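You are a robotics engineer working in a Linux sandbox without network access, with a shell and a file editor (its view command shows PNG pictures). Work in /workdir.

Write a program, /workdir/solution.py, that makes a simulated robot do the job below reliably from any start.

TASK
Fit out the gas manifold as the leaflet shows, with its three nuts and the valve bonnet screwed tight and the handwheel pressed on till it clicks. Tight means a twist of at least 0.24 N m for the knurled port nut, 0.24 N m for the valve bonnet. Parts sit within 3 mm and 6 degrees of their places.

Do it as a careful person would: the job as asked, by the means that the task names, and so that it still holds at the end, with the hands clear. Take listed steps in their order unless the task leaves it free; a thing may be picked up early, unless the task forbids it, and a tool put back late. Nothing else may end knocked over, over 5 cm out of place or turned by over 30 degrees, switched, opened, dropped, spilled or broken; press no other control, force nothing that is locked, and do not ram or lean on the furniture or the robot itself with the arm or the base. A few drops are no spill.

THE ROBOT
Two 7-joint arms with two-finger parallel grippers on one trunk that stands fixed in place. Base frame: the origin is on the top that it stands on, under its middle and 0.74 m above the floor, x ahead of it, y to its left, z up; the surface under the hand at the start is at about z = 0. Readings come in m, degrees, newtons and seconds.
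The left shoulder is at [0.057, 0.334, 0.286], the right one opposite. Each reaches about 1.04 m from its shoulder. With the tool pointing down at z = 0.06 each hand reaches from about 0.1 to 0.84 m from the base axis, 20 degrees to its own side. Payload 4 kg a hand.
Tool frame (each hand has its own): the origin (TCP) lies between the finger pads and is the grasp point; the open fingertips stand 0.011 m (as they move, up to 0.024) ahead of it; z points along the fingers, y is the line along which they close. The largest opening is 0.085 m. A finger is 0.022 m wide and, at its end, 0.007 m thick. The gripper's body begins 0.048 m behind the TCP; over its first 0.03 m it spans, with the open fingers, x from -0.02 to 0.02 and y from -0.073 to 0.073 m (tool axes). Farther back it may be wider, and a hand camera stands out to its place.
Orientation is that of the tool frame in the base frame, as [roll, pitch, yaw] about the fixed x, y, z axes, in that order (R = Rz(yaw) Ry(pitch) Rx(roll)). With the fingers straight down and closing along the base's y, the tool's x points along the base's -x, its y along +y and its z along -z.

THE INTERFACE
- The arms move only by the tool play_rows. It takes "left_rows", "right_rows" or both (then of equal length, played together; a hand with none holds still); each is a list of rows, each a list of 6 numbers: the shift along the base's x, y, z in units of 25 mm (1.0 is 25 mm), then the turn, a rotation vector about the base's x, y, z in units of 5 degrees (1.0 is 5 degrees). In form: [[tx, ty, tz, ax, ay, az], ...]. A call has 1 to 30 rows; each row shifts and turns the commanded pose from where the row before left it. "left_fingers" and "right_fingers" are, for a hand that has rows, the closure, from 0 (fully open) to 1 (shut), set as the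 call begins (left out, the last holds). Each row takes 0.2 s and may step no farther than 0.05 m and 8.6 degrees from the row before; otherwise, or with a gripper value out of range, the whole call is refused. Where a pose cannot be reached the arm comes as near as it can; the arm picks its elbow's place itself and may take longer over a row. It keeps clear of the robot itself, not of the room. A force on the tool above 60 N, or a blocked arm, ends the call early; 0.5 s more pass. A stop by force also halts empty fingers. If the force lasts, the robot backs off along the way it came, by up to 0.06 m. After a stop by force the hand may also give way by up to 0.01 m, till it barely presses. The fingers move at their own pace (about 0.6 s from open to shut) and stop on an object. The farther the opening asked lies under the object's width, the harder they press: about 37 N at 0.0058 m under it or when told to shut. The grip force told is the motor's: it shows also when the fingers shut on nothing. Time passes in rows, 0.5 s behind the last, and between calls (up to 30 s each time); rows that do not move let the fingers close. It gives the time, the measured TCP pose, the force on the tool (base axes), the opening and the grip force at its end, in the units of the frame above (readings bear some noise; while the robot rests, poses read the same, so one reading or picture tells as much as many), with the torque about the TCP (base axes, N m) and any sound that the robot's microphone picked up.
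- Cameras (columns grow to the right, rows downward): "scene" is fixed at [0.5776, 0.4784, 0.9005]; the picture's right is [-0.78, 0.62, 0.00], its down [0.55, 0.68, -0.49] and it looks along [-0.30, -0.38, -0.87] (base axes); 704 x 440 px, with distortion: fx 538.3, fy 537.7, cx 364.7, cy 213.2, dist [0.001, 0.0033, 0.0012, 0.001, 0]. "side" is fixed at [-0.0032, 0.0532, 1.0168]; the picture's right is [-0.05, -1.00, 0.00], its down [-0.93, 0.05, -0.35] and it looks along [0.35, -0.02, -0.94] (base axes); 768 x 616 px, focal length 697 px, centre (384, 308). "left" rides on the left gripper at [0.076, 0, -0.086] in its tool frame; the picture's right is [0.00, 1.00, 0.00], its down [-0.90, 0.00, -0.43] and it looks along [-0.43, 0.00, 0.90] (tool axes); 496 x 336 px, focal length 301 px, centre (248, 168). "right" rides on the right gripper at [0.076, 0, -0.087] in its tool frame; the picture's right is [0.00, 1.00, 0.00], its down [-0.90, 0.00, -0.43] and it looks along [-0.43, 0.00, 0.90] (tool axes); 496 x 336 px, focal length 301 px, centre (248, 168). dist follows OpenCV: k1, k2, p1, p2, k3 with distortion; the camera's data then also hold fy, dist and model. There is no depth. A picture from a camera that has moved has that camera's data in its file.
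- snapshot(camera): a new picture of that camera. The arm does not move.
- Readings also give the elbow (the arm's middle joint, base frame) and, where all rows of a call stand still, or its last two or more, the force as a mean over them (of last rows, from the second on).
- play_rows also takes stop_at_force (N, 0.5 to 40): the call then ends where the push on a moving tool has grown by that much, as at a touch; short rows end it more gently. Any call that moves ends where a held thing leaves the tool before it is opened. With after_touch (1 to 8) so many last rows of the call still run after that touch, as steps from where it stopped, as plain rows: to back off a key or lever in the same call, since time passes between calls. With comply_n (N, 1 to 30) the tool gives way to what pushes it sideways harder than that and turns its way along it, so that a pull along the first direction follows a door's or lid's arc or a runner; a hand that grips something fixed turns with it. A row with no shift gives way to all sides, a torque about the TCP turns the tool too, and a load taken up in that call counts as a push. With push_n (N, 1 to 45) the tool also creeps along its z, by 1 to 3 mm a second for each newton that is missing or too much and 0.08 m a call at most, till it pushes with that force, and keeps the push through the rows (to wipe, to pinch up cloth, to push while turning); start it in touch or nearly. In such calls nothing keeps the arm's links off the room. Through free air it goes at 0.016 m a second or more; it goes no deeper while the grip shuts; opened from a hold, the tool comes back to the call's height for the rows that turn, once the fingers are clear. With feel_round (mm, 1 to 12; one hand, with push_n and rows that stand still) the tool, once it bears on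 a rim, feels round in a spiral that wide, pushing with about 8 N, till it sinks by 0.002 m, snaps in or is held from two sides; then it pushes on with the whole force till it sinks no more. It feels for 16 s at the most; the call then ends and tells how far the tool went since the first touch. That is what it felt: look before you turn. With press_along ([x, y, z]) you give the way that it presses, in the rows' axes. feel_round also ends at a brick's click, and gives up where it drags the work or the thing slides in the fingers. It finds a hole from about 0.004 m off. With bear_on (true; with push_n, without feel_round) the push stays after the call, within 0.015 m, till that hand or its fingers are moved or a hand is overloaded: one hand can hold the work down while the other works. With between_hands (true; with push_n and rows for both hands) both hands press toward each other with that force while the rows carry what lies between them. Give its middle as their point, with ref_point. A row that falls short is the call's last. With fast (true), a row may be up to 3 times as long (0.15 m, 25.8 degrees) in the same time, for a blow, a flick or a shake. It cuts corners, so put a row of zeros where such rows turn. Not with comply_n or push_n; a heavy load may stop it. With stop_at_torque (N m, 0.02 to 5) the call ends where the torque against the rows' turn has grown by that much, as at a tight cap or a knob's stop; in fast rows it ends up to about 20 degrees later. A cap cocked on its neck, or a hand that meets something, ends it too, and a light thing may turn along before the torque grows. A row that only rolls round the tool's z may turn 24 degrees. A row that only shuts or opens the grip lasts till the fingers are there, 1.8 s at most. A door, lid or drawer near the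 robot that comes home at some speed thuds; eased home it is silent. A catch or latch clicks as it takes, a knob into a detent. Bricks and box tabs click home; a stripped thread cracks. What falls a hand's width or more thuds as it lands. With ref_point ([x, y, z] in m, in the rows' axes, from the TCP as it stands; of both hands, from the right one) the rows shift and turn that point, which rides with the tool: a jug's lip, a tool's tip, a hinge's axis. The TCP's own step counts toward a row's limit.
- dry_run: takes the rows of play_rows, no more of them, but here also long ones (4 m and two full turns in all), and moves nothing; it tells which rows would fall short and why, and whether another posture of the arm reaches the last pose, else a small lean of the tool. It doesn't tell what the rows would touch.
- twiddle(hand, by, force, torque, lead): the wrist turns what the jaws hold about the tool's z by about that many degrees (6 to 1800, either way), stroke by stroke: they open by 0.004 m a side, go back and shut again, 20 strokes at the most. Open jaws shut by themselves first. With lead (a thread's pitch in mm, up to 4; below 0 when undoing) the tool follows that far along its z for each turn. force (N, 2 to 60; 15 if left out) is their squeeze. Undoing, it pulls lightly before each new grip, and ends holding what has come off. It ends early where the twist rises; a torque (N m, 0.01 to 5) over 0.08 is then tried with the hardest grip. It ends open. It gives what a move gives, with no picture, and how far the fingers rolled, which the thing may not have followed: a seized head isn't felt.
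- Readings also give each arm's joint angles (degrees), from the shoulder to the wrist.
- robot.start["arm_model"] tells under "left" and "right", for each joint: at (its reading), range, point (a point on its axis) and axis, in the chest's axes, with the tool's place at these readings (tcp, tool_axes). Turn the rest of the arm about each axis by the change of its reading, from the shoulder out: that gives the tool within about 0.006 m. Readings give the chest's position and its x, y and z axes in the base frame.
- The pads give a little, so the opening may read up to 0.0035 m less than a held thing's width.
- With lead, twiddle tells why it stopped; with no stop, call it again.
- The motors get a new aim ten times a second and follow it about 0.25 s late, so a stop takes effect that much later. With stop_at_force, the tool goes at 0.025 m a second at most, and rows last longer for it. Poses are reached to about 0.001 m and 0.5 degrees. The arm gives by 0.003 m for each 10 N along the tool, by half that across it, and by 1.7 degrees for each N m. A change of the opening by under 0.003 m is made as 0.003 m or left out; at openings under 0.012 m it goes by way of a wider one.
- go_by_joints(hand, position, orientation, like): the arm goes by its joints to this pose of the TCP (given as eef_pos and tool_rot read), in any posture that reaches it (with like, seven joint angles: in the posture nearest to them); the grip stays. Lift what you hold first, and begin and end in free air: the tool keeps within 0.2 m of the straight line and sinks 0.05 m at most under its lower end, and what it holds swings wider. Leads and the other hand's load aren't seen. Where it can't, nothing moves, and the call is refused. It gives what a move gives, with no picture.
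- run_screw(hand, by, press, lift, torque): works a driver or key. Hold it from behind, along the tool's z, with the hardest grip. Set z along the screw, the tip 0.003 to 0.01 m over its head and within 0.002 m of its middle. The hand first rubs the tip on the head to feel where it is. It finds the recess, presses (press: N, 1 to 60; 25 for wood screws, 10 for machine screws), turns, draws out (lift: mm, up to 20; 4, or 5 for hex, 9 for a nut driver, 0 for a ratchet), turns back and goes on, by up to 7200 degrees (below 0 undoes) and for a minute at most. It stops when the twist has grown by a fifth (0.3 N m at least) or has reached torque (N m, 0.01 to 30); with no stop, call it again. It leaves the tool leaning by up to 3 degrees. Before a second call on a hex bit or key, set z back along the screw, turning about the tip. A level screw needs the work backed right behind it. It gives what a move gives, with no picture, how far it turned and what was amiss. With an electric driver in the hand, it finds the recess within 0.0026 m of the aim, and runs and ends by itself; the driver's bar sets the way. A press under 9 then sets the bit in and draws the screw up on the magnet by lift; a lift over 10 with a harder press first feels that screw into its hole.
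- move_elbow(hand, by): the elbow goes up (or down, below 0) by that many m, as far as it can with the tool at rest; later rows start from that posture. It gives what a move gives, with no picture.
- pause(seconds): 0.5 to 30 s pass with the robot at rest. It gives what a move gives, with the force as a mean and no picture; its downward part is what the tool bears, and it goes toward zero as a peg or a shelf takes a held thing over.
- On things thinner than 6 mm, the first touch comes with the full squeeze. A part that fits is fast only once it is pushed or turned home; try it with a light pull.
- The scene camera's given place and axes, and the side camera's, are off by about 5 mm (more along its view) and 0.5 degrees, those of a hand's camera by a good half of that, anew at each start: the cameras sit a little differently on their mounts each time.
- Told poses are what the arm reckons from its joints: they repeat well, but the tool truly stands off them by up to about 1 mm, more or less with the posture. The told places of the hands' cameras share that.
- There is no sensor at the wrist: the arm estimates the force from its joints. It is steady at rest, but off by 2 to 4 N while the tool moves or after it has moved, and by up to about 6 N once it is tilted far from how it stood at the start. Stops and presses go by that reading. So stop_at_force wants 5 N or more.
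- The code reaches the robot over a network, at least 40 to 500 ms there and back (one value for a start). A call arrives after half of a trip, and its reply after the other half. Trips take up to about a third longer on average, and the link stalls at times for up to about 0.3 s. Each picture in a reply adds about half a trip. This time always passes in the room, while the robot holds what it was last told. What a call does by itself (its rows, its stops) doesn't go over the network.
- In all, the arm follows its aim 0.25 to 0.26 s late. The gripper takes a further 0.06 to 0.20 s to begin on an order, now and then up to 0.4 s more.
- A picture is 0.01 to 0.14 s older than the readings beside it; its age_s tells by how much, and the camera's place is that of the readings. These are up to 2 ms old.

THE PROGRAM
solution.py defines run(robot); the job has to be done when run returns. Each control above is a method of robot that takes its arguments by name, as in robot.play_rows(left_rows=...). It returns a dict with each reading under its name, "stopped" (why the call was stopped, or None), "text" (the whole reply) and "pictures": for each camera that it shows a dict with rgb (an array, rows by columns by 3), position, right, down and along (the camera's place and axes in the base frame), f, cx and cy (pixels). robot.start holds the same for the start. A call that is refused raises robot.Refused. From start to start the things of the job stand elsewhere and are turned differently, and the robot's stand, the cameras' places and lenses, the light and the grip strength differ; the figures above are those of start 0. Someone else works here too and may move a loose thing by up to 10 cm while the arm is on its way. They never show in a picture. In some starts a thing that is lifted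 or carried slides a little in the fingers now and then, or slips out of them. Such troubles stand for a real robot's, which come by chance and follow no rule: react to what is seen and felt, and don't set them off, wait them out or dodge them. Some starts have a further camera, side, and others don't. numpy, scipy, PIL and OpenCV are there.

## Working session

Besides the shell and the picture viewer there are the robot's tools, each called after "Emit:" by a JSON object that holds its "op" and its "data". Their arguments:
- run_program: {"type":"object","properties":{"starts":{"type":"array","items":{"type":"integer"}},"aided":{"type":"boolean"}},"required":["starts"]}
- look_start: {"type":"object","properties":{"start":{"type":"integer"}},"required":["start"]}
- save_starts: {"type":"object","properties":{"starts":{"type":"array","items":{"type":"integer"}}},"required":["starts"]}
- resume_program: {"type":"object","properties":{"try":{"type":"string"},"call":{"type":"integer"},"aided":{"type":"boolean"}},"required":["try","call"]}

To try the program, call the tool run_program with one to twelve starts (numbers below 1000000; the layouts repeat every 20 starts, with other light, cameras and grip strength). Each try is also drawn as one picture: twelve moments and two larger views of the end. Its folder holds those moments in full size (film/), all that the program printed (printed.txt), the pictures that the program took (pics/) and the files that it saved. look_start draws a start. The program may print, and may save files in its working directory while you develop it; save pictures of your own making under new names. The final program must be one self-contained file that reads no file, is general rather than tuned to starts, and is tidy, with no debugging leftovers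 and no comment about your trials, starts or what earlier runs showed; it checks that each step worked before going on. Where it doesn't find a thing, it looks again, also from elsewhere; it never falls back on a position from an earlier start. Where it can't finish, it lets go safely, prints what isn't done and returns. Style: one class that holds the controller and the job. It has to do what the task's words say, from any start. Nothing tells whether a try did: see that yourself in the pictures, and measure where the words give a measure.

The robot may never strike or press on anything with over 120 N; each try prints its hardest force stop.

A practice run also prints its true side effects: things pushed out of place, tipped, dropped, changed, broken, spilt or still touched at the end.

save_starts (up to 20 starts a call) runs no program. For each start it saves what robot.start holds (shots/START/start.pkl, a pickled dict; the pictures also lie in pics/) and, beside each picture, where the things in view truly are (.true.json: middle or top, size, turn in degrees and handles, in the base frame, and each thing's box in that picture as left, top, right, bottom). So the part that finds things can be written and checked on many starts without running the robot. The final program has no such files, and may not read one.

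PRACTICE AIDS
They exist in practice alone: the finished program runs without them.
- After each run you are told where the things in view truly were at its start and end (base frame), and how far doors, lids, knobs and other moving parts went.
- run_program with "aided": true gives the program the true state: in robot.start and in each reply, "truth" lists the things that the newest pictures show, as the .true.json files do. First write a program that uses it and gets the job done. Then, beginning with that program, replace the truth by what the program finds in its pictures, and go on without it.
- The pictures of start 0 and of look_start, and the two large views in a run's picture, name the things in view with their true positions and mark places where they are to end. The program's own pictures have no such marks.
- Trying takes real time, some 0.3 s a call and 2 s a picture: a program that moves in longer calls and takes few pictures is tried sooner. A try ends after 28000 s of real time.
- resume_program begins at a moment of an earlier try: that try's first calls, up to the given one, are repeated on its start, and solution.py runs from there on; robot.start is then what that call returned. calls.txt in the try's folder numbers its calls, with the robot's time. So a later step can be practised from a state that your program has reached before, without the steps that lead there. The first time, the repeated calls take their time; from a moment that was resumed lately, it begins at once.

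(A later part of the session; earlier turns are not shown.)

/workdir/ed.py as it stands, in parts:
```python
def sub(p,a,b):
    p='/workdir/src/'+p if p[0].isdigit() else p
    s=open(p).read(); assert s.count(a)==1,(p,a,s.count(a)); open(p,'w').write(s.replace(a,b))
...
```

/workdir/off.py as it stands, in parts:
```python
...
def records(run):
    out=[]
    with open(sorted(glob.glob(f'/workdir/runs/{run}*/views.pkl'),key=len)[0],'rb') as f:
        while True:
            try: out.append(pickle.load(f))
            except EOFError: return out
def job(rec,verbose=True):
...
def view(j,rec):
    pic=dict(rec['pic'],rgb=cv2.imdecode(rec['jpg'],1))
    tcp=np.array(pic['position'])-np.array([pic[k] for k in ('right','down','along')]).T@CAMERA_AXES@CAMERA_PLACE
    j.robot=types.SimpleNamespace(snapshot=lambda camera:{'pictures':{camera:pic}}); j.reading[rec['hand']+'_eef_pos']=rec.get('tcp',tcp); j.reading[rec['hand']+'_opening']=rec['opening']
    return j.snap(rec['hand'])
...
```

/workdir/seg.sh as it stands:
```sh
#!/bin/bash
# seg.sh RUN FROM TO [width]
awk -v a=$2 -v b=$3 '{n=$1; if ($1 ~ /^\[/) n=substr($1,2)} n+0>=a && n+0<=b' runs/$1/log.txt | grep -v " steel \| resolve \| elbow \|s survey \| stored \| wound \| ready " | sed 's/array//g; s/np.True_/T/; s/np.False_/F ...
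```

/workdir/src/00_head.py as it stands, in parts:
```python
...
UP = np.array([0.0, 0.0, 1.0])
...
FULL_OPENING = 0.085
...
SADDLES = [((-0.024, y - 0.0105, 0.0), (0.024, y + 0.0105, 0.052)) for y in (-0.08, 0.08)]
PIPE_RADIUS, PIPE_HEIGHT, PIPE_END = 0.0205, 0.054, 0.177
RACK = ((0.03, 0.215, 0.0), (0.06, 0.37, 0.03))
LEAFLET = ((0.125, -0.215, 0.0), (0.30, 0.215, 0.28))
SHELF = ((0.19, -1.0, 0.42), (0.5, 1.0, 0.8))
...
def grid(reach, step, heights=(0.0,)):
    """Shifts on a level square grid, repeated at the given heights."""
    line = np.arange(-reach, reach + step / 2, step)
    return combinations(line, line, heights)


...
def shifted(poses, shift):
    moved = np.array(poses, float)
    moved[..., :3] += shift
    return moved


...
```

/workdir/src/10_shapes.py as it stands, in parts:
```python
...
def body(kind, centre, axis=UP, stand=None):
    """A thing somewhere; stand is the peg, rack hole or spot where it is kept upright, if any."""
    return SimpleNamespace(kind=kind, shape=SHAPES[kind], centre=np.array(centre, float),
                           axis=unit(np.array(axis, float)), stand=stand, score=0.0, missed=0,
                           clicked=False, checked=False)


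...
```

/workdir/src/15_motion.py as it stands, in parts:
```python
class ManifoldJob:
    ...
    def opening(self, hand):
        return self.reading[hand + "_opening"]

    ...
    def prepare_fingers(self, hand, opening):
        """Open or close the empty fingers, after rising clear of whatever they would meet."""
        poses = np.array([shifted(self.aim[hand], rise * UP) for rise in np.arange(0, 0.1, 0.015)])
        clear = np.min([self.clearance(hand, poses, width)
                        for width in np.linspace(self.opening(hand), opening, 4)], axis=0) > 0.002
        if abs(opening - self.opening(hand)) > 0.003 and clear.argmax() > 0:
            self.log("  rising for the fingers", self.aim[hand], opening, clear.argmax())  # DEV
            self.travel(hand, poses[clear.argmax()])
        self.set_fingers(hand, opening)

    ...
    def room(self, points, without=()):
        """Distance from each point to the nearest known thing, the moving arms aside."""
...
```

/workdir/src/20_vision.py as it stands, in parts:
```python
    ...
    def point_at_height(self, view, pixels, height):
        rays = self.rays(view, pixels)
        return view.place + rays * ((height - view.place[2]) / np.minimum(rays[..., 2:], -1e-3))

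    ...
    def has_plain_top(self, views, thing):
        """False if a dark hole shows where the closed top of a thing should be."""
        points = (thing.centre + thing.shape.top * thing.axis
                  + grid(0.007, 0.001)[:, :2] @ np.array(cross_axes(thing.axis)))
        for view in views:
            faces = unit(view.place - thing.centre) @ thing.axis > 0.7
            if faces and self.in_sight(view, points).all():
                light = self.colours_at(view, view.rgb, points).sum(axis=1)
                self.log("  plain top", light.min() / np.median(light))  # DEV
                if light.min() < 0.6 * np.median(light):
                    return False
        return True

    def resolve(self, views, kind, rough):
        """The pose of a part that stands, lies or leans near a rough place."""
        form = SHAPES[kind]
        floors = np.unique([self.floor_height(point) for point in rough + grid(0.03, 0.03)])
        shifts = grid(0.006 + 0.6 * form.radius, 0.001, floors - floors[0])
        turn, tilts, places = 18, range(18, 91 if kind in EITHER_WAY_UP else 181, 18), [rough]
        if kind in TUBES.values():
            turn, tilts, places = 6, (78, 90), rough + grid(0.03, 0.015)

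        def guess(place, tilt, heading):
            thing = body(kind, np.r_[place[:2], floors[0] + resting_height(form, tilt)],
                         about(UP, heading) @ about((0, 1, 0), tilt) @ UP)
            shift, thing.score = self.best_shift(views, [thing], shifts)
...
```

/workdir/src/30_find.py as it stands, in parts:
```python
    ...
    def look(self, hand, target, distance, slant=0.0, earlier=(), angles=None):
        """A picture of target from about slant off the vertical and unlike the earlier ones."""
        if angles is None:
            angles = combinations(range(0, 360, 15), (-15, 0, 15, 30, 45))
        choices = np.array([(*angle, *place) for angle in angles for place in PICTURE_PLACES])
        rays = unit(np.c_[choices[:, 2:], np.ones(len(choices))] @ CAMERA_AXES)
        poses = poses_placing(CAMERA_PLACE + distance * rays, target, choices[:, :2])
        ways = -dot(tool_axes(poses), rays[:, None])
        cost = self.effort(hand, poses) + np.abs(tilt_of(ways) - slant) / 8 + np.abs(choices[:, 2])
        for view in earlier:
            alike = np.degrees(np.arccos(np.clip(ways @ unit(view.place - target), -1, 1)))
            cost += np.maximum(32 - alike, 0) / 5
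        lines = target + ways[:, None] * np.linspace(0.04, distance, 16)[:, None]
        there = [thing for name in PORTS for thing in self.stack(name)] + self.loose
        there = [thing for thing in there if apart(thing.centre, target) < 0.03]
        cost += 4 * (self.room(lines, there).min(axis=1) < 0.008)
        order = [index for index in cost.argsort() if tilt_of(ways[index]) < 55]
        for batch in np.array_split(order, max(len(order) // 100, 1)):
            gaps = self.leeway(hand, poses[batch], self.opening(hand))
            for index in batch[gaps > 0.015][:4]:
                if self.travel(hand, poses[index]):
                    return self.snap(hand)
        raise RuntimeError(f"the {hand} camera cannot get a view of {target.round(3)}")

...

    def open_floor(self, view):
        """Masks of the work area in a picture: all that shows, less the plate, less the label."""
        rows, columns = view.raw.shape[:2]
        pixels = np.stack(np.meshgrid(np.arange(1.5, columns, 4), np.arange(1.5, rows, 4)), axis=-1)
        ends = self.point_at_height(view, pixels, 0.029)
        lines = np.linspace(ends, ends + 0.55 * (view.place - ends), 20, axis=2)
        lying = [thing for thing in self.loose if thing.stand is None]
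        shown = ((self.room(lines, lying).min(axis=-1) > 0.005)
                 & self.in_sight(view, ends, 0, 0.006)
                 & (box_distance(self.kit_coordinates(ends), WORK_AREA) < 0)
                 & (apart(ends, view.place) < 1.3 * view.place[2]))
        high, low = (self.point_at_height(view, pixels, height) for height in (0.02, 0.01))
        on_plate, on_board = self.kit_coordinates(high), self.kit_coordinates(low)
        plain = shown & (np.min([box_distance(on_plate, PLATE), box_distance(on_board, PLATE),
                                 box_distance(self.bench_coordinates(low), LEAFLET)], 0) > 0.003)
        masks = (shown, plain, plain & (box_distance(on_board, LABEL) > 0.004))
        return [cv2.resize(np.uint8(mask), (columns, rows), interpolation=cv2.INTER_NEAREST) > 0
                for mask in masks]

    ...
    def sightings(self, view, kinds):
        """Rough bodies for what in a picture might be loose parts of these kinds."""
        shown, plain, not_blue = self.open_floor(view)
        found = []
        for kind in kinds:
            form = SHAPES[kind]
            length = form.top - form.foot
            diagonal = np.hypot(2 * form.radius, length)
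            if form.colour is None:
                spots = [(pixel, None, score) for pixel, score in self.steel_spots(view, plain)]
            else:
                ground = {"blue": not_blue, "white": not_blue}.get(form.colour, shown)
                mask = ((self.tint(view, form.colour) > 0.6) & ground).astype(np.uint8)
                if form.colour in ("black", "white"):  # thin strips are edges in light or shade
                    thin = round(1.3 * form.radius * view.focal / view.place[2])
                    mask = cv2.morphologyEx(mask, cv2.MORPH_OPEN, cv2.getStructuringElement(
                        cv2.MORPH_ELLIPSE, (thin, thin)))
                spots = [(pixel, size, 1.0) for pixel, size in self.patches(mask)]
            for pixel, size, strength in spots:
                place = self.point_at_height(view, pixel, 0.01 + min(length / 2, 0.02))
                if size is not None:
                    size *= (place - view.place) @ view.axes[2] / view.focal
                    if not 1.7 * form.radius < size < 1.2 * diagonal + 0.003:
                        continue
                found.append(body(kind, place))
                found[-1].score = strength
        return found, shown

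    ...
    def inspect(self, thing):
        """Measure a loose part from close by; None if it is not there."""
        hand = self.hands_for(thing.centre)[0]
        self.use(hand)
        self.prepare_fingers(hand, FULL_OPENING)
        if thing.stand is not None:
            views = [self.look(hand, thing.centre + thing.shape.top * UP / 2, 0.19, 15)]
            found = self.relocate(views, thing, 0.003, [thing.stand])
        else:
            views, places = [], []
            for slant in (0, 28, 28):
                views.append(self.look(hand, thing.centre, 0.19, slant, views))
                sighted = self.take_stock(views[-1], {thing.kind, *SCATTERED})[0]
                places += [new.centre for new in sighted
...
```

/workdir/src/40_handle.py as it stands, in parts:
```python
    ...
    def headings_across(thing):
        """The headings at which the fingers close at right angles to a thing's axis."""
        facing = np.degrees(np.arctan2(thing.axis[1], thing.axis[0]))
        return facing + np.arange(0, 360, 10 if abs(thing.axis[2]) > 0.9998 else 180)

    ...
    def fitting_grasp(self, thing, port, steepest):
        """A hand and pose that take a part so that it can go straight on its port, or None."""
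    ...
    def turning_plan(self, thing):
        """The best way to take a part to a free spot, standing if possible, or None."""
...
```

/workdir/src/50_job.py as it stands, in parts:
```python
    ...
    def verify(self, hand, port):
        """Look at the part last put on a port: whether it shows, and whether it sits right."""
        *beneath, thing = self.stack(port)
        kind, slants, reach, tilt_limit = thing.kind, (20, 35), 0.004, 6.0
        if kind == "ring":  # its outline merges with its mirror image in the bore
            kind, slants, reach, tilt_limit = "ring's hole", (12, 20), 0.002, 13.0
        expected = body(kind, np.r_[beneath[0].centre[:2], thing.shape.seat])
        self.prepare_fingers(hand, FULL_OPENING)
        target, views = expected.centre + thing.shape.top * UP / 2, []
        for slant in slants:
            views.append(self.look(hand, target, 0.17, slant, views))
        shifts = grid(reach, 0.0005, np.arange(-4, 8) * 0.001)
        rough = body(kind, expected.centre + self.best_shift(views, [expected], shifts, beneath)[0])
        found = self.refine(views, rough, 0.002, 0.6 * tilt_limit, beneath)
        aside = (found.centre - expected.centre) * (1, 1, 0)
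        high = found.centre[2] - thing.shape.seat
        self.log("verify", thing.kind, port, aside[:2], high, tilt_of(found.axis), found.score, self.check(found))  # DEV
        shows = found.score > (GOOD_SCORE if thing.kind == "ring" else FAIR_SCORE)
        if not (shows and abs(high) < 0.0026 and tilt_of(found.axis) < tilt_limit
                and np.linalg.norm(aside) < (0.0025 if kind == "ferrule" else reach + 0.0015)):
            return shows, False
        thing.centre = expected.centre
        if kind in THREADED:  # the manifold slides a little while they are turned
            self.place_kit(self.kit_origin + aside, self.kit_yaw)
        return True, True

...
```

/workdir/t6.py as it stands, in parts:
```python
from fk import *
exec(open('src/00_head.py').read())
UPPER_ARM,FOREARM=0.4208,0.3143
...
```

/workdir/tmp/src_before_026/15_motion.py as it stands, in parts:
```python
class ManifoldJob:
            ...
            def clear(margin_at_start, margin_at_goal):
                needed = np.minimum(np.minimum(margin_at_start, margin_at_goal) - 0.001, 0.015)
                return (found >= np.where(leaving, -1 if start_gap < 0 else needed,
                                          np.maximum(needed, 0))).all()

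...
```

```bash
cd /workdir && cat > ed_a.py <<'E'
from ed import *
sub('src/30_find.py','''    def open_floor(self, view):
        """Masks of the work area in a picture: all that shows, less the plate, less the label."""''',
'''    def open_floor(self, view, height=0.029):
        """Masks of the work area in a picture: all that shows, less the plate, less the label."""''')
sub('src/30_find.py','''pixels, 0.029)''','''pixels, height)''')
sub('src/30_find.py','''(self.point_at_height(view, pixels, height) for height in (0.02, 0.01))''','''(self.point_at_height(view, pixels, level) for level in (0.02, 0.01))''')
sub('src/30_find.py','''                ground = {"blue": not_blue, "white": not_blue}.get(form.colour, shown)
''','''                ground = not_blue if form.colour in ("blue", "white") else shown
                if kind == "ring":  # it may also stay lying on top of the manifold's pipe
                    ground = ground | self.open_floor(view, PIPE_TOP + 0.006)[0]
''')
sub('src/30_find.py','''                if size is not None:
''','''                high = self.point_at_height(view, pixel, PIPE_TOP)
                if kind == "ring" and self.room(high[None], self.loose)[0] < 0.003:
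                    place = high
                if size is not None:
''')
sub('src/20_vision.py','''        shifts = grid(0.006 + 0.6''','''        if rough[2] > PIPE_HEIGHT:
            floors = PIPE_TOP - np.array([0.004, 0.002, 0.0])
        shifts = grid(0.006 + 0.6''')
sub('src/00_head.py','''PIPE_RADIUS, PIPE_HEIGHT, PIPE_END = 0.0205, 0.054, 0.177
''','''PIPE_RADIUS, PIPE_HEIGHT, PIPE_END = 0.0205, 0.054, 0.177
PIPE_TOP = PIPE_HEIGHT + PIPE_RADIUS
''')
E
python ed_a.py; grep -E "STEP" runs/031_start43/log.txt | sed -n 3,5p; python build.py resume 031_start43 257;  python pics.py 031_start43 3 60-65
```

```text
178 p44 309s STEP ('ring', 'PROBE')
222 p49 377s STEP ('ring', 'BLANK')
261 p60 436s STEP ('ring', 'BLANK')Traceback (most recent call last):
  File "/workdir/build.py", line 11, in <module>
    st=pickle.load(f)
EOFError: Ran out of input
```

View /workdir/tmp/a.png

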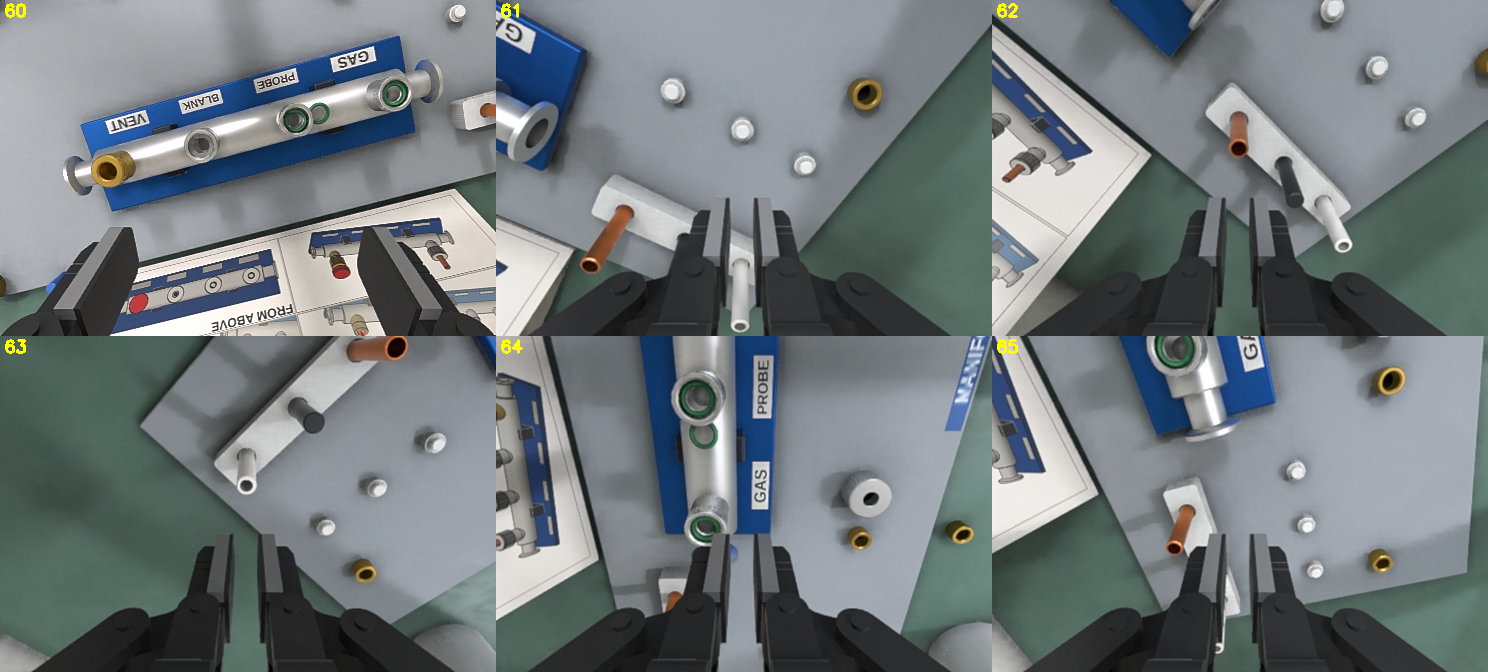

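```bash
cd /workdir && cat > ed_a.py <<'E'
from ed import *
sub('src/30_find.py','''        self.prepare_fingers(hand, FULL_OPENING)
        if thing.stand is not None:''','''        if thing.stand is not None:''')
sub('src/50_job.py','''        self.prepare_fingers(hand, FULL_OPENING)
        target, views''','''        target, views''')
sub('src/30_find.py','''        if angles is None:
''','''        if self.held[hand] is None:
            self.prepare_fingers(hand, FULL_OPENING)
        if angles is None:
''')
sub('src/15_motion.py','''        poses = np.array([shifted(self.aim[hand], rise * UP) for rise in np.arange(0, 0.1, 0.015)])
''','''        if abs(opening - self.opening(hand)) < 0.002:
            return
        poses = np.array([shifted(self.aim[hand], rise * UP) for rise in np.arange(0, 0.1, 0.015)])
''')
sub('src/15_motion.py','''        if abs(opening - self.opening(hand)) > 0.003 and clear.argmax() > 0:''','''        if clear.argmax() > 0:''')
E
python ed_a.py; python - <<'E'
from off import *
R=records('031_start43')
for p in (60,64,65,70,75,80):
    j=job(R[p-1]); v=view(j,R[p-1]); print(p,[(t.centre.round(3)) for t in j.sightings(v,['ring'])[0]])
E
python build.py resume 031_start43 261
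```

```text
60 []
64 [array([0.366, 0.047, 0.075])]
65 []
70 []
75 []
80 []
2077 lines
```

```bash
cd /workdir && cat build.py; cat dev.py | head -70
```

```text
import sys,glob
src=''.join(open(f).read() for f in sorted(glob.glob('/workdir/src/*.py')))
if len(sys.argv)>1 and sys.argv[1]=='final':
    src=''.join(l for l in src.splitlines(True) if not l.rstrip().endswith('# DEV'))
else:
    src+=open('/workdir/dev.py').read()
    if len(sys.argv)>1 and sys.argv[1]=='resume':
        import pickle
        with open(glob.glob(f'/workdir/runs/{sys.argv[2]}*/states.pkl')[0],'rb') as f:
            while True:
                st=pickle.load(f)
                if st[0]==int(sys.argv[3]): break
        src+=f'_STATE={pickle.dumps(st)!r}\n'
    elif len(sys.argv)>1: src+=open(sys.argv[1]).read()
compile(src,'solution.py','exec')
open('/workdir/solution.py','w').write(src); print(len(src.splitlines()),'lines')


# ---- development wrapper: logs only, the truth is never given to the job
import pickle, time, traceback, re as _re
np.set_printoptions(precision=4, suppress=True, linewidth=250)
_NAMES = {"ring's hole": 'ring', 'ring': 'ring', 'ferrule': 'ferrule', 'copper pipe': 'copper', 'ceramic tube': 'ceramic', 'blanking rod': 'rod', 'nut': 'nut', 'poppet': 'poppet', 'bonnet': 'bonnet', 'handwheel': 'handwheel', 'port': 'manifold', 'vent': 'manifold'}
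class _Spy:
    def __init__(s, robot):
        s.r = robot; s.start = robot.start if 'left_eef_pos' in robot.start else robot.pause(seconds=0.5); s.Refused = robot.Refused; s.truth = robot.start.get('truth') or []; s.n = 0; s.t = 0; s.tn = 0
    def __getattr__(s, name):
        def call(**k):
            s.n += 1
            r = getattr(s.r, name)(**k)
            s.t = r.get('time', s.t)
            if r.get('truth'): s.truth = r['truth']; s.tn = s.n
            heard = [l for l in r['text'].split('\n') if 'heard' in l]
            if r['stopped'] or heard:
                with open('log.txt', 'a') as f: print(f'   [{s.n} {name}]', str(r['stopped'])[:110], heard, file=f)
            return r
        return call
def _log(self, *a):
    if a[0] == 'STEP':
        with open('states.pkl', 'ab') as f: pickle.dump((self.robot.n, {k: v for k, v in self.__dict__.items() if k not in ('robot', 'reading', 'prepare', 'take_inventory')}), f)
    t = ' '.join(str(x) for x in a)
    t = _re.sub(r'np\.(float|int)\d+\(([^)]*)\)', r'\2', t)
    t = _re.sub(r'(\d\.\d{4})\d+', r'\1', t)
    with open('log.txt', 'a') as f: print(f'{self.robot.n} p{len(_VIEWS)} {self.robot.t:.0f}s', _re.sub(' +', ' ', t), file=f)
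_VIEWS = []
def _keep(self, view, picture):
    ok, png = cv2.imencode('.jpg', picture['rgb'], [cv2.IMWRITE_JPEG_QUALITY, 97, cv2.IMWRITE_JPEG_SAMPLING_FACTOR, cv2.IMWRITE_JPEG_SAMPLING_FACTOR_444])
    _VIEWS.append(1)
    with open('views.pkl', 'ab') as f:
        pickle.dump(dict(n=self.robot.n, hand=view.hand, pic={k: v for k, v in picture.items() if k != 'rgb'}, jpg=png, opening=view.opening, tcp=view.tcp, truth=self.robot.truth,
            state=dict(mount=self.mount, white=self.white, kit_origin=self.kit_origin, kit_yaw=self.kit_yaw, aim=self.aim,
                 loose=[(t.kind, t.centre, t.axis, t.stand and (t.stand.kind, t.stand.centre), t.score) for t in self.loose], fitted={p: [(t.kind, t.centre) for t in v] for p, v in self.fitted.items()},
                 held={h: v and (v.kind, v.centre, v.axis, v.width) for h, v in self.held.items()})), f)
def _near(self, kind, p):
    c = [t for t in self.robot.truth if _NAMES[kind] in t['name']]
    return min(c, key=lambda t: np.linalg.norm(np.array(t['centre']) - p)) if c else None
def _check(self, thing):
    t = _near(self, thing.kind, thing.centre)
    return '' if t is None else f"| TRUE {t['centre']} tilt {t.get('tilt')} err {((thing.centre - t['centre']) * 1000).round(1)}"
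def _check_held(self, hand):
    t = _near(self, self.held[hand].kind, self.position(hand))
    return '' if t is None else f"| TRUE held {(t['centre'] - self.position(hand)) @ self.orientation(hand)} tilt {t.get('tilt')} age {self.robot.n - self.robot.tn}"
def _check_line(self, hand, port, thing=None):
    t = _near(self, (thing or self.held[hand]).kind, self.position(hand))
    return '' if t is None else f"| TRUE {t['centre']} tilt {t.get('tilt')} yaw {t['yaw']} age {self.robot.n - self.robot.tn}"
ManifoldJob.log, ManifoldJob.keep, ManifoldJob.check, ManifoldJob.check_held, ManifoldJob.check_line = _log, _keep, _check, _check_held, _check_line
_use = ManifoldJob.use
def _using(self, hand): self.in_use = hand; _use(self, hand)
ManifoldJob.use = _using
def run(robot):
    job = ManifoldJob(_Spy(robot))
    if '_STATE' in globals():
        job.robot.n, state = pickle.loads(_STATE); job.__dict__.update(state)
        job.prepare = job.take_inventory = lambda: None
        job.reading = job.robot.pause(seconds=0.5)
        for t in job.loose + sum(job.fitted.values(), []): t.shape = SHAPES[t.kind]
        old = 'bench_frame' not in state
        for k, v in ManifoldJob(job.robot).__dict__.items(): job.__dict__.setdefault(k, v)
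        if old: job.bench_frame = (job.kit_origin, job.kit_yaw); job.calibrated = set(SIDE)
        _first = job.take_inventory
        def _once(): del job.take_inventory
        job.take_inventory = _once
    try: job.run()
    except Exception:
        job.log(traceback.format_exc()); raise
    job.log('END cpu', time.process_time())
```

Emit:
{"op": "resume_program", "data": {"try": "031_start43", "call": 261, "aided": true}}

```text
start 43: the program ran to its end; ended at 1873 s after 801 calls; force stops 0; side effects: none; picture: runs/033_start43/film.png
truly, at the start (base frame, m): seal ring middle [0.31, 0.32, 0.021], turned -90.0 degrees; brass ferrule middle [0.127, 0.155, 0.007], turned -120.0 degrees; copper inlet pipe middle [0.41, 0.218, 0.049], turned -90.0 degrees; seal ring middle [0.31, 0.265, 0.021], turned -90.0 degrees; brass ferrule middle [0.245, 0.324, 0.017], turned -153.0 degrees; ceramic probe tube middle [0.41, 0.322, 0.049], turned -90.0 degrees; seal ring middle [0.31, 0.21, 0.021], turned -90.0 degrees; brass ferrule middle [0.229, 0.156, 0.017], turned 165.0 degrees; blanking rod middle [0.41, 0.27, 0.049], turned -90.0 degrees; valve poppet middle [0.479, -0.276, 0.024], turned 141.0 degrees; knurled port nut middle [0.233, 0.107, 0.022], turned 17.0 degrees; knurled port nut middle [0.168, -0.113, 0.022], turned -90.0 degrees; knurled port nut middle [0.162, -0.241, 0.022], turned 148.0 degrees; valve bonnet middle [0.465, -0.367, 0.031], turned -43.0 degrees; valve handwheel middle [0.35, -0.425, 0.011], turned 73.0 degrees; tape carton middle [0.634, 0.24, 0.49], turned -88.0 degrees
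truly, at the end (base frame, m): seal ring middle [0.365, 0.021, 0.094], turned -141.0 degrees; brass ferrule middle [0.365, 0.1, 0.103], turned -110.0 degrees; copper inlet pipe middle [0.366, 0.1, 0.111], turned -110.0 degrees; seal ring middle [0.366, 0.1, 0.094], turned -121.0 degrees; brass ferrule middle [0.364, -0.06, 0.103], turned -177.0 degrees; ceramic probe tube middle [0.365, 0.021, 0.111], turned -132.0 degrees; seal ring middle [0.364, -0.059, 0.094], turned -55.0 degrees; brass ferrule middle [0.365, 0.021, 0.103], turned 170.0 degrees; blanking rod middle [0.364, -0.06, 0.111], turned -132.0 degrees; valve poppet middle [0.364, -0.139, 0.095], turned 176.0 degrees; knurled port nut middle [0.366, 0.101, 0.102], turned 22.0 degrees; knurled port nut middle [0.365, 0.021, 0.102], turned -130.0 degrees; knurled port nut middle [0.364, -0.059, 0.102], turned 134.0 degrees; valve bonnet middle [0.364, -0.139, 0.11], turned -31.0 degrees; valve handwheel middle [0.364, -0.139, 0.128], turned 153.0 degrees; tape carton middle [0.634, 0.24, 0.49], turned -88.0 degrees
The manifold is fitted out.
```

```bash
cd /workdir && ./seg.sh 033_start43 261 360 200 | grep -v "play short" | head -40; grep -E "rising|hidden|TROUBLE" runs/033_start43/log.txt | cut -c1-170
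```

```text
262 p0 437s STEP ('ring', 'BLANK')
281 p7 467s inspected ring [.366 .0442 .0739] 17.0277 [.2924 .0155 .9562] .5548 | TRUE [.366, .044, .073] tilt 11 err [-. .2 .9]
283 p7 476s drag left [ .3571 .0506 .1037 105. -10. ] [.0462 .0191 . ] .001 .008
285 p7 483s  dragged [ .0474 .0197 -.0042] [.1, .6, -1.3]
291 p9 492s inspect: nothing at ring [.4039 .0599 .0739]
305 p16 514s inspected ring [.366 .0441 .0736] 14.4140 [.2489 .0056 .9685] .6937 | TRUE [.366, .044, .073] tilt 11 err [-. .1 .6]
307 p16 520s drag left [ .3545 .0498 .103 120. -10. ] [.0462 .0191 . ] .001 .0076
309 p16 527s  dragged [ .047 .0203 -.0039] [.9, .4, -.1]
315 p18 535s inspect: nothing at ring [.4036 .0603 .0736]
321 p21 544s inspected ring [.3667 .0446 .0734] 11.0444 [.1915 .0057 .9815] .6507 | TRUE [.367, .044, .073] tilt 11 err [-.3 .6 .4]
323 p21 550s drag left [ .3609 .0508 .1003 90. . ] [.0462 .0191 . ] .001 .0070
325 p21 557s  dragged [ .0465 .0201 -.0044] [1.0, .6, -1.2]
331 p23 566s inspect: nothing at ring [.4039 .0607 .0734]
338 p26 579s inspected ring [.3686 .0455 .0726] 10.6735 [.1792 .047 .9827] .5622 | TRUE [.369, .045, .072] tilt 11 err [-.4 .5 .6]
340 p26 585s drag left [ .361 .0522 .1015 90. -10. ] [.05 . . ] .0008 .0063
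342 p26 592s  dragged [ .0495 .0006 -.0048] [.6, 1.2, -1.1]
348 p28 600s inspect: nothing at ring [.4082 .046 .0726]
354 p31 611s inspected ring [.37 .0456 .0727] 10.9104 [.1711 .0809 .9819] .5749 | TRUE [.37, .045, .072] tilt 11 err [-. .6 .7]
356 p31 619s drag left [ .364 .0522 .1016 75. -10. ] [.0462 .0191 . ] .001 .0062
358 p31 626s  dragged [ .0469 .0192 -.0044] [.3, .9, -.8]
359 p31 628s TROUBLE the ring could not be stood upright
359 p31 628s TROUBLE the ring could not be stood upright
436 p50 777s TROUBLE the ring is not in the fingers
520 p67 915s TROUBLE the ferrule is not in the fingers
1023 p143 1803s TROUBLE the handwheel is not in the fingers
```

```bash
cd /workdir; ./seg.sh 033_start43 360 445 170 | grep -v "play short" | head -30; ./seg.sh 033_start43 505 522 170;  ./seg.sh 033_start43 1010 1024 170; tail -1 runs/033_start43/log.txt
```

```text
364 p32 637s kit check [.0005 . . ] .8110
364 p32 637s STEP ('ring', 'BLANK')
372 p34 652s inspect: nothing at ring [.4074 .061 .0727]
378 p37 662s inspected ring [.3737 .0469 .0721] 32.9844 [.5444 .0019 .8388] .6873 | TRUE [.374, .047, .071] tilt 34 err [-.3 -.1 1.1]
380 p37 670s drag left [ .3711 .0526 .1038 60. -10. ] [.05 . . ] .001 .008
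382 p37 677s  dragged [ .0489 . -.0042] [1.4, .8, -1.0]
388 p39 686s inspect: nothing at ring [.4128 .0469 .0721]
396 p42 701s inspected ring [.4008 .0042 .0334] 89.8371 [.9671 .2544 .0028] .6441 | TRUE [.401, .004, .032] tilt 90 err [-.2 .2 1.4]
396 p42 701s turning plan {'cost': 8.2641, 'hand': 'right', 'pose': ([ .4145, .0078, .0519, 194.7388, -15. ]), 'width': .019, 'pitch': 50, 'stands': T} [-.009 -. .0215]
402 p43 721s  last look [.0011 .0004 . ] .8345 [ .0002 -.0005 .0013]
409 p43 730s  gripped .0157 [ .0005 -.0005 -.0034] 1.3
411 p44 732s  green .1314 | TRUE held [-.0117 -.0004 .0204] tilt 90
411 p44 732s  lifted [-.0102 . .0183] | TRUE held [-.0117 -.0004 .0204] tilt 90
416 p45 746s  green .2768 | TRUE held [-.0112 .0001 .0207] tilt 25
426 p48 763s inspected ring [ .364 -.3383 .0119] 5.0089e-05 [-. -. 1.] .8809 | TRUE [.363, -.339, .012] tilt 0 err [ 1. .7 -.1]
426 p48 763s grasp right [ .364 -.3383 .0347 98.8161 . ] 3.8377e-05 4.1203
429 p49 768s  last look [-.0001 .0003 . ] .8953 [-.0004 .0006 -.0007]
   [432 play_rows] row 5 (right hand): force
434 p49 776s  gripped .0147 [.0003 .0003 .0005] 1.1
436 p50 777s  green .0 | TRUE held [ .0004 -.001 .0582] tilt 0
436 p50 777s LOST ring [ .3638 -.3376 .0702] .0141
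436 p50 777s TROUBLE the ring is not in the fingers
441 p51 784s kit check [-.0005 -.0005 . ] .7876
441 p51 784s STEP ('ring', 'BLANK')
513 p66 904s inspected ferrule [.2294 .1569 .0169] .0002 [-. -. 1.] .6336 | TRUE [.229, .156, .017] tilt 0 err [ .4 .9 -.1]
513 p66 904s grasp left [ .2283 .1551 .0392 57.6909 -5. ] -4.9997 3.4236
516 p67 908s  last look [-.0006 -. -. ] .6545 [ .0008 -.0003 .0005]
519 p67 914s  gripped .0195 [-.0003 .0004 -.0007] 27.3
   [520 play_rows] row 4 (left hand): the held thing left the tool
520 p67 915s  play short left [ .2277 .155 .0742 57.6826 -5. ] [.2278 .156 .0744] True [] [59.3, 20.4, 9.4, 140.9, 4.4, 20.5, 67.6]
520 p67 915s LOST ferrule [.2278 .156 .0744] .0134
520 p67 915s TROUBLE the ferrule is not in the fingers
1012 p142 1780s  plain top .9633
1012 p142 1780s  plain top .8687
1012 p142 1780s  plain top .9809
1012 p142 1780s  plain top .9640
1012 p142 1780s  plain top .8662
1012 p142 1780s  plain top .9818
1012 p142 1780s  plain top .9646
1012 p142 1780s  plain top .8663
1012 p142 1780s  plain top .9631
1012 p142 1780s  plain top .8801
1012 p142 1780s  plain top .9734
1012 p142 1780s  plain top .9618
1012 p142 1780s  plain top .8669
1012 p142 1780s  plain top .9799
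1012 p142 1780s  plain top .9634
1012 p142 1780s  plain top .8674
1012 p142 1780s  plain top .9803
1012 p142 1780s  plain top .9675
1012 p142 1780s  plain top .9763
1012 p142 1780s inspected handwheel [ .35 -.4245 .0114] 16.4566 [ .0619 -.2764 .959 ] .7387 | TRUE [.35, -.425, .011] tilt 16 err [-. .5 .4]
1012 p142 1780s grasp right [ .351 -.4292 .0298 102.6288 -15. ] 1.4566 8.3995
1017 p143 1792s  last look [ .0005 -.0011 -. ] .7147 [-.0004 .0008 .0002]
1020 p143 1798s  gripped .0422 [-.0001 .0002 -.0002] 30.0
1021 p143 1799s  lifted [.0003 . .0188] | TRUE held [-.0005 -.0003 .019 ] tilt 16
   [1023 play_rows] row 6 (right hand): the held thing left the tool
1023 p143 1803s  play short right [ .334 -.2431 .1391 -195.8592 -4.029 ] [ .3333 -.2427 .1389] True [] [22.1, 14.8, 8.0, 126.5, -5.7, 42.5, -25.8]
1023 p143 1803s LOST handwheel [ .3333 -.2427 .1389] .0349
1023 p143 1803s TROUBLE the handwheel is not in the fingers
1062 p152 1873s END cpu 119.1723
```

```bash
cd /workdir && cat > ed_a.py <<'E'
from ed import *
sub('src/40_handle.py','''        return facing + np.arange(0, 360, 10 if abs(thing.axis[2]) > 0.9998 else 180)''',
'''        level = abs(thing.axis[2]) > (0.94 if thing.kind == "ring" else 0.9998)
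        return facing + np.arange(0, 360, 10 if level else 180)''')
sub('src/20_vision.py','''                self.log("  plain top", light.min() / np.median(light))  # DEV
''','')
E
python ed_a.py; python - <<'E'
from off import *
R=records('033_start43'); j=job(R[6]); t=body('ring',[.366,.0442,.0739],[.2924,.0155,.9562]); j.loose=[x for x in j.loose if x.kind!='ring']+[t]
print(j.fitting_grasp(t,'BLANK',20))
t=body('ring',[.3667,.0446,.0734],[.1915,.0057,.9815]); j.loose=[x for x in j.loose if x.kind!='ring']+[t]
print(j.fitting_grasp(t,'BLANK',20)); print(j.fitting_grasp(t,'BLANK',55)); print(j.turning_plan(t))
E
python build.py x8.py
```

```text
  way out [0.0139 0.0057 0.    ] -0.0007667250748626883 0.00011117145146463019
grasp left [ 0.3651  0.0442  0.097  93.0344  0.    ] 1.0001671386618452e-15 7.286270835208157
('left', array([ 0.3651,  0.0442,  0.097 , 93.0344,  0.    ]))
None
None
None
2102 lines
```

Emit:
{"op": "run_program", "data": {"starts": [60,62,67,69,74,77], "aided": true}}

```text
start 60: the program ran to its end; ended at 3184 s after 1751 calls; force stops 0; side effects: none; picture: runs/034_start60/film.png
truly, at the start (base frame, m): seal ring middle [0.36, 0.37, 0.021], turned -90.0 degrees; brass ferrule middle [0.234, 0.398, 0.017], turned 16.0 degrees; copper inlet pipe middle [0.46, 0.268, 0.049], turned -90.0 degrees; seal ring middle [0.36, 0.315, 0.021], turned -90.0 degrees; brass ferrule middle [0.317, 0.395, 0.017], turned -88.0 degrees; ceramic probe tube middle [0.46, 0.372, 0.049], turned -90.0 degrees; seal ring middle [0.36, 0.26, 0.021], turned -90.0 degrees; brass ferrule middle [0.172, 0.146, 0.007], turned 53.0 degrees; blanking rod middle [0.46, 0.32, 0.049], turned -90.0 degrees; valve poppet middle [0.331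, -0.313, 0.024], turned -156.0 degrees; knurled port nut middle [0.186, -0.267, 0.017], turned -131.0 degrees; knurled port nut middle [0.25, 0.097, 0.022], turned 75.0 degrees; knurled port nut middle [0.281, -0.332, 0.022], turned -139.0 degrees; valve bonnet middle [0.465, -0.257, 0.031], turned -144.0 degrees; valve handwheel middle [0.378, -0.325, 0.019], turned 12.0 degrees; tape carton middle [0.684, 0.29, 0.49], turned -88.0 degrees
truly, at the end (base frame, m): seal ring middle [0.414, 0.07, 0.094], turned -139.0 degrees; brass ferrule middle [0.414, 0.07, 0.103], turned -67.0 degrees; copper inlet pipe middle [0.414, 0.149, 0.111], turned -110.0 degrees; seal ring middle [0.414, 0.149, 0.094], turned -106.0 degrees; brass ferrule middle [0.414, 0.149, 0.103], turned -132.0 degrees; ceramic probe tube middle [0.414, 0.07, 0.111], turned -130.0 degrees; seal ring middle [0.414, -0.01, 0.094], turned -109.0 degrees; brass ferrule middle [0.414, -0.011, 0.103], turned 54.0 degrees; blanking rod middle [0.414, -0.011, 0.111], turned -126.0 degrees; valve poppet middle [0.413, -0.09, 0.095], turned -23.0 degrees; knurled port nut middle [0.414, 0.15, 0.102], turned 171.0 degrees; knurled port nut middle [0.414, -0.01, 0.102], turned 66.0 degrees; knurled port nut middle [0.414, 0.07, 0.102], turned -88.0 degrees; valve bonnet middle [0.413, -0.09, 0.11], turned -148.0 degrees; valve handwheel middle [0.413, -0.09, 0.128], turned 48.0 degrees; gas manifold middle [0.414, 0.03, 0.054], turned -90.0 degrees
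The manifold is fitted out.

start 62: the program ran to its end; ended at 2197 s after 1042 calls; force stops 0; side effects: none; picture: runs/034_start62/film.png
truly, at the start (base frame, m): seal ring middle [0.36, 0.27, 0.021], turned -90.0 degrees; brass ferrule middle [0.194, 0.056, 0.011], turned 82.0 degrees; copper inlet pipe middle [0.46, 0.168, 0.049], turned -90.0 degrees; seal ring middle [0.36, 0.215, 0.021], turned -90.0 degrees; brass ferrule middle [0.287, 0.05, 0.017], turned 120.0 degrees; ceramic probe tube middle [0.46, 0.272, 0.049], turned -90.0 degrees; seal ring middle [0.36, 0.16, 0.021], turned -90.0 degrees; brass ferrule middle [0.283, -0.018, 0.017], turned 65.0 degrees; blanking rod middle [0.46, 0.22, 0.049], turned -90.0 degrees; valve poppet middle [0.446, -0.357, 0.024], turned -135.0 degrees; knurled port nut middle [0.318, -0.297, 0.022], turned 83.0 degrees; knurled port nut middle [0.191, -0.058, 0.018], turned 32.0 degrees; knurled port nut middle [0.218, -0.226, 0.022], turned -104.0 degrees; valve bonnet middle [0.443, -0.476, 0.026], turned -172.0 degrees; valve handwheel middle [0.526, -0.403, 0.019], turned -40.0 degrees; tape carton middle [0.684, 0.19, 0.49], turned -88.0 degrees
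truly, at the end (base frame, m): seal ring middle [0.415, -0.03, 0.094], turned -140.0 degrees; copper inlet pipe middle [0.415, 0.051, 0.111], turned -105.0 degrees; seal ring middle [0.414, 0.051, 0.094], turned -100.0 degrees; brass ferrule middle [0.415, -0.03, 0.103], turned 143.0 degrees; ceramic probe tube middle [0.415, -0.03, 0.111], turned -133.0 degrees; seal ring middle [0.415, -0.11, 0.094], turned -144.0 degrees; brass ferrule middle [0.414, 0.051, 0.103], turned 57.0 degrees; blanking rod middle [0.415, -0.109, 0.111], turned -150.0 degrees; valve poppet middle [0.414, -0.19, 0.095], turned -111.0 degrees; knurled port nut middle [0.415, -0.03, 0.102], turned 104.0 degrees; knurled port nut middle [0.415, -0.11, 0.102], turned -22.0 degrees; knurled port nut middle [0.414, 0.05, 0.102], turned -107.0 degrees; valve bonnet middle [0.415, -0.19, 0.11], turned 150.0 degrees; valve handwheel middle [0.415, -0.19, 0.128], turned -12.0 degrees; gas manifold middle [0.415, -0.07, 0.054], turned -90.0 degrees; manifold kit board middle [0.37, -0.07, 0.015], turned -90.0 degrees
The manifold is fitted out.

start 67: the program ran to its end; ended at 2775 s after 1393 calls; force stops 0; side effects: none; picture: runs/034_start67/film.png
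truly, at the start (base frame, m): seal ring middle [0.36, 0.22, 0.021], turned -90.0 degrees; brass ferrule middle [0.293, 0.249, 0.017], turned 78.0 degrees; copper inlet pipe middle [0.46, 0.118, 0.049], turned -90.0 degrees; seal ring middle [0.36, 0.165, 0.021], turned -90.0 degrees; brass ferrule middle [0.309, 0.197, 0.017], turned 16.0 degrees; ceramic probe tube middle [0.46, 0.222, 0.049], turned -90.0 degrees; seal ring middle [0.36, 0.11, 0.021], turned -90.0 degrees; brass ferrule middle [0.244, -0.032, 0.017], turned -71.0 degrees; blanking rod middle [0.46, 0.17, 0.049], turned -90.0 degrees; valve poppet middle [0.334, -0.418, 0.024], turned 69.0 degrees; knurled port nut middle [0.225, -0.212, 0.022], turned -17.0 degrees; knurled port nut middle [0.217, -0.436, 0.022], turned -91.0 degrees; knurled port nut middle [0.265, -0.082, 0.022], turned 133.0 degrees; valve bonnet middle [0.594, -0.404, 0.015], turned -16.0 degrees; valve handwheel middle [0.5, -0.483, 0.019], turned 159.0 degrees; wool carton middle [0.684, -0.22, 0.495], turned -93.0 degrees
truly, at the end (base frame, m): brass ferrule middle [0.414, -0.16, 0.103], turned 44.0 degrees; copper inlet pipe middle [0.414, 0.0, 0.111], turned -98.0 degrees; seal ring middle [0.414, 0.0, 0.094], turned -102.0 degrees; brass ferrule middle [0.414, -0.08, 0.103], turned -2.0 degrees; ceramic probe tube middle [0.414, -0.08, 0.111], turned -121.0 degrees; seal ring middle [0.414, -0.16, 0.094], turned -96.0 degrees; brass ferrule middle [0.414, 0.0, 0.103], turned -87.0 degrees; blanking rod middle [0.414, -0.16, 0.111], turned -107.0 degrees; valve poppet middle [0.451, -0.226, 0.036], turned 126.0 degrees; knurled port nut middle [0.414, 0.0, 0.102], turned -47.0 degrees; knurled port nut middle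 [0.414, -0.16, 0.102], turned -47.0 degrees; knurled port nut middle [0.414, -0.08, 0.102], turned 94.0 degrees; valve bonnet middle [0.594, -0.404, 0.015], turned -16.0 degrees; valve handwheel middle [0.5, -0.483, 0.019], turned 159.0 degrees; gas manifold middle [0.414, -0.12, 0.054], turned -90.0 degrees; manifold kit board middle [0.37, -0.12, 0.015], turned -90.0 degrees
Stopped: no loose poppet was found.
Not done: poppet at VENT, bonnet at VENT, handwheel at VENT

start 69: the program ran to its end; ended at 4084 s after 1866 calls; force stops 0; side effects: none; picture: runs/034_start69/film.png
truly, at the start (base frame, m): seal ring middle [0.36, 0.32, 0.021], turned -90.0 degrees; brass ferrule middle [0.292, 0.348, 0.017], turned -56.0 degrees; copper inlet pipe middle [0.46, 0.218, 0.049], turned -90.0 degrees; seal ring middle [0.36, 0.265, 0.021], turned -90.0 degrees; brass ferrule middle [0.186, 0.065, 0.007], turned 73.0 degrees; ceramic probe tube middle [0.46, 0.322, 0.049], turned -90.0 degrees; seal ring middle [0.36, 0.21, 0.021], turned -90.0 degrees; brass ferrule middle [0.194, 0.123, 0.007], turned 48.0 degrees; blanking rod middle [0.46, 0.27, 0.049], turned -90.0 degrees; valve poppet middle [0.526, -0.27, 0.024], turned 104.0 degrees; knurled port nut middle [0.255, 0.034, 0.022], turned 62.0 degrees; knurled port nut middle [0.218, -0.283, 0.022], turned 111.0 degrees; knurled port nut middle [0.249, -0.101, 0.022], turned -118.0 degrees; valve bonnet middle [0.368, -0.277, 0.031], turned 49.0 degrees; valve handwheel middle [0.339, -0.385, 0.019], turned -138.0 degrees; tape carton middle [0.684, 0.24, 0.49], turned -88.0 degrees
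truly, at the end (base frame, m): seal ring middle [0.415, -0.06, 0.094], turned -149.0 degrees; brass ferrule middle [0.415, 0.02, 0.103], turned -109.0 degrees; copper inlet pipe middle [0.415, 0.1, 0.111], turned -111.0 degrees; seal ring middle [0.415, 0.1, 0.094], turned -110.0 degrees; ceramic probe tube middle [0.415, 0.02, 0.111], turned -112.0 degrees; seal ring middle [0.415, 0.019, 0.094], turned -116.0 degrees; blanking rod middle [0.415, -0.06, 0.111], turned -145.0 degrees; valve poppet middle [0.526, -0.27, 0.024], turned 104.0 degrees; knurled port nut middle [0.415, 0.1, 0.102], turned 63.0 degrees; knurled port nut middle [0.37, -0.095, 0.034], turned 124.0 degrees; knurled port nut middle [0.415, 0.02, 0.102], turned -152.0 degrees; valve bonnet middle [0.368, -0.277, 0.031], turned 49.0 degrees; valve handwheel middle [0.339, -0.385, 0.019], turned -138.0 degrees; gas manifold middle [0.415, -0.02, 0.054], turned -90.0 degrees; gel carton middle [0.689, -0.36, 0.508], turned -88.0 degrees; tape carton middle [0.684, 0.24, 0.49], turned -88.0 degrees
Stopped: no loose nut was found.
Not done: nut at BLANK, poppet at VENT, bonnet at VENT, handwheel at VENT

start 74: the program ran to its end; ended at 14764 s after 6399 calls; force stops 0; side effects: none; picture: runs/034_start74/film.png
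truly, at the start (base frame, m): seal ring middle [0.31, 0.22, 0.021], turned -90.0 degrees; brass ferrule middle [0.171, 0.108, 0.017], turned -115.0 degrees; copper inlet pipe middle [0.41, 0.118, 0.049], turned -90.0 degrees; seal ring middle [0.31, 0.165, 0.021], turned -90.0 degrees; brass ferrule middle [0.228, -0.02, 0.017], turned -119.0 degrees; ceramic probe tube middle [0.41, 0.222, 0.049], turned -90.0 degrees; seal ring middle [0.31, 0.11, 0.021], turned -90.0 degrees; brass ferrule middle [0.179, -0.046, 0.017], turned 24.0 degrees; blanking rod middle [0.41, 0.17, 0.049], turned -90.0 degrees; valve poppet middle [0.276, -0.451, 0.024], turned 152.0 degrees; knurled port nut middle [0.246, -0.146, 0.022], turned -124.0 degrees; knurled port nut middle [0.168, 0.017, 0.022], turned -143.0 degrees; knurled port nut middle [0.212, -0.277, 0.022], turned -17.0 degrees; valve bonnet middle [0.389, -0.396, 0.031], turned 0.0 degrees; valve handwheel middle [0.422, -0.476, 0.019], turned 113.0 degrees; manifold leaflet middle [0.59, -0.12, 0.133], turned -90.0 degrees
truly, at the end (base frame, m): seal ring middle [0.365, -0.08, 0.094], turned -114.0 degrees; brass ferrule middle [0.365, -0.08, 0.103], turned -91.0 degrees; copper inlet pipe middle [0.365, 0.0, 0.111], turned -92.0 degrees; seal ring middle [0.365, 0.0, 0.094], turned -102.0 degrees; brass ferrule middle [0.365, -0.16, 0.103], turned -168.0 degrees; ceramic probe tube middle [0.479, 0.184, 0.016], turned -153.0 degrees; seal ring middle [0.365, -0.16, 0.094], turned -104.0 degrees; brass ferrule middle [0.365, 0.001, 0.103], turned -8.0 degrees; blanking rod middle [0.41, 0.17, 0.049], turned -90.0 degrees; valve poppet middle [0.276, -0.451, 0.024], turned 152.0 degrees; knurled port nut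 middle [0.246, -0.146, 0.022], turned -124.0 degrees; knurled port nut middle [0.168, 0.017, 0.022], turned -143.0 degrees; knurled port nut middle [0.212, -0.277, 0.022], turned -17.0 degrees; valve bonnet middle [0.389, -0.396, 0.031], turned 0.0 degrees; valve handwheel middle [0.422, -0.476, 0.019], turned 113.0 degrees; gas manifold middle [0.365, -0.12, 0.054], turned -90.0 degrees
Stopped: no loose ceramic tube was found.
Not done: ceramic tube at PROBE, blanking rod at BLANK, nut at GAS, nut at PROBE, nut at BLANK, poppet at VENT, bonnet at VENT, handwheel at VENT

start 77: the program ran to its end; ended at 2398 s after 1345 calls; force stops 0; side effects: gm nut1 was dropped, not set down; gm nut2 was dropped, not set down; gm bonnet was dropped, not set down; picture: runs/034_start77/film.png
truly, at the start (base frame, m): seal ring middle [0.31, 0.37, 0.021], turned -90.0 degrees; brass ferrule middle [0.204, 0.198, 0.017], turned -157.0 degrees; copper inlet pipe middle [0.41, 0.268, 0.049], turned -90.0 degrees; seal ring middle [0.31, 0.315, 0.021], turned -90.0 degrees; brass ferrule middle [0.156, 0.406, 0.017], turned 130.0 degrees; ceramic probe tube middle [0.41, 0.372, 0.049], turned -90.0 degrees; seal ring middle [0.31, 0.26, 0.021], turned -90.0 degrees; brass ferrule middle [0.161, 0.319, 0.017], turned -24.0 degrees; blanking rod middle [0.41, 0.32, 0.049], turned -90.0 degrees; valve poppet middle [0.499, -0.325, 0.007], turned -90.0 degrees; knurled port nut middle [0.142, -0.282, 0.018], turned 116.0 degrees; knurled port nut middle [0.193, 0.092, 0.022], turned -117.0 degrees; knurled port nut middle [0.134, -0.088, 0.012], turned -130.0 degrees; valve bonnet middle [0.386, -0.348, 0.031], turned -118.0 degrees; valve handwheel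 middle [0.303, -0.214, 0.019], turned 119.0 degrees; gas manifold middle [0.365, 0.03, 0.054], turned -90.0 degrees
truly, at the end (base frame, m): seal ring middle [0.365, 0.069, 0.094], turned -156.0 degrees; brass ferrule middle [0.365, 0.15, 0.103], turned -138.0 degrees; copper inlet pipe middle [0.365, 0.15, 0.111], turned -127.0 degrees; seal ring middle [0.365, -0.01, 0.094], turned -115.0 degrees; brass ferrule middle [0.365, 0.07, 0.103], turned 135.0 degrees; ceramic probe tube middle [0.365, 0.07, 0.111], turned -138.0 degrees; seal ring middle [0.365, 0.15, 0.094], turned -90.0 degrees; brass ferrule middle [0.365, -0.01, 0.103], turned 19.0 degrees; blanking rod middle [0.365, -0.01, 0.111], turned -128.0 degrees; valve poppet middle [0.365, -0.09, 0.095], turned 92.0 degrees; knurled port nut middle [0.365, 0.07, 0.102], turned 61.0 degrees; knurled port nut middle [0.365, 0.15, 0.102], turned -106.0 degrees; knurled port nut middle [0.364, -0.01, 0.102], turned -177.0 degrees; valve bonnet middle [0.364, -0.09, 0.11], turned -94.0 degrees; valve handwheel middle [0.364, -0.09, 0.128], turned 145.0 degrees; gas manifold middle [0.365, 0.03, 0.054], turned -90.0 degrees
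The manifold is fitted out.
```

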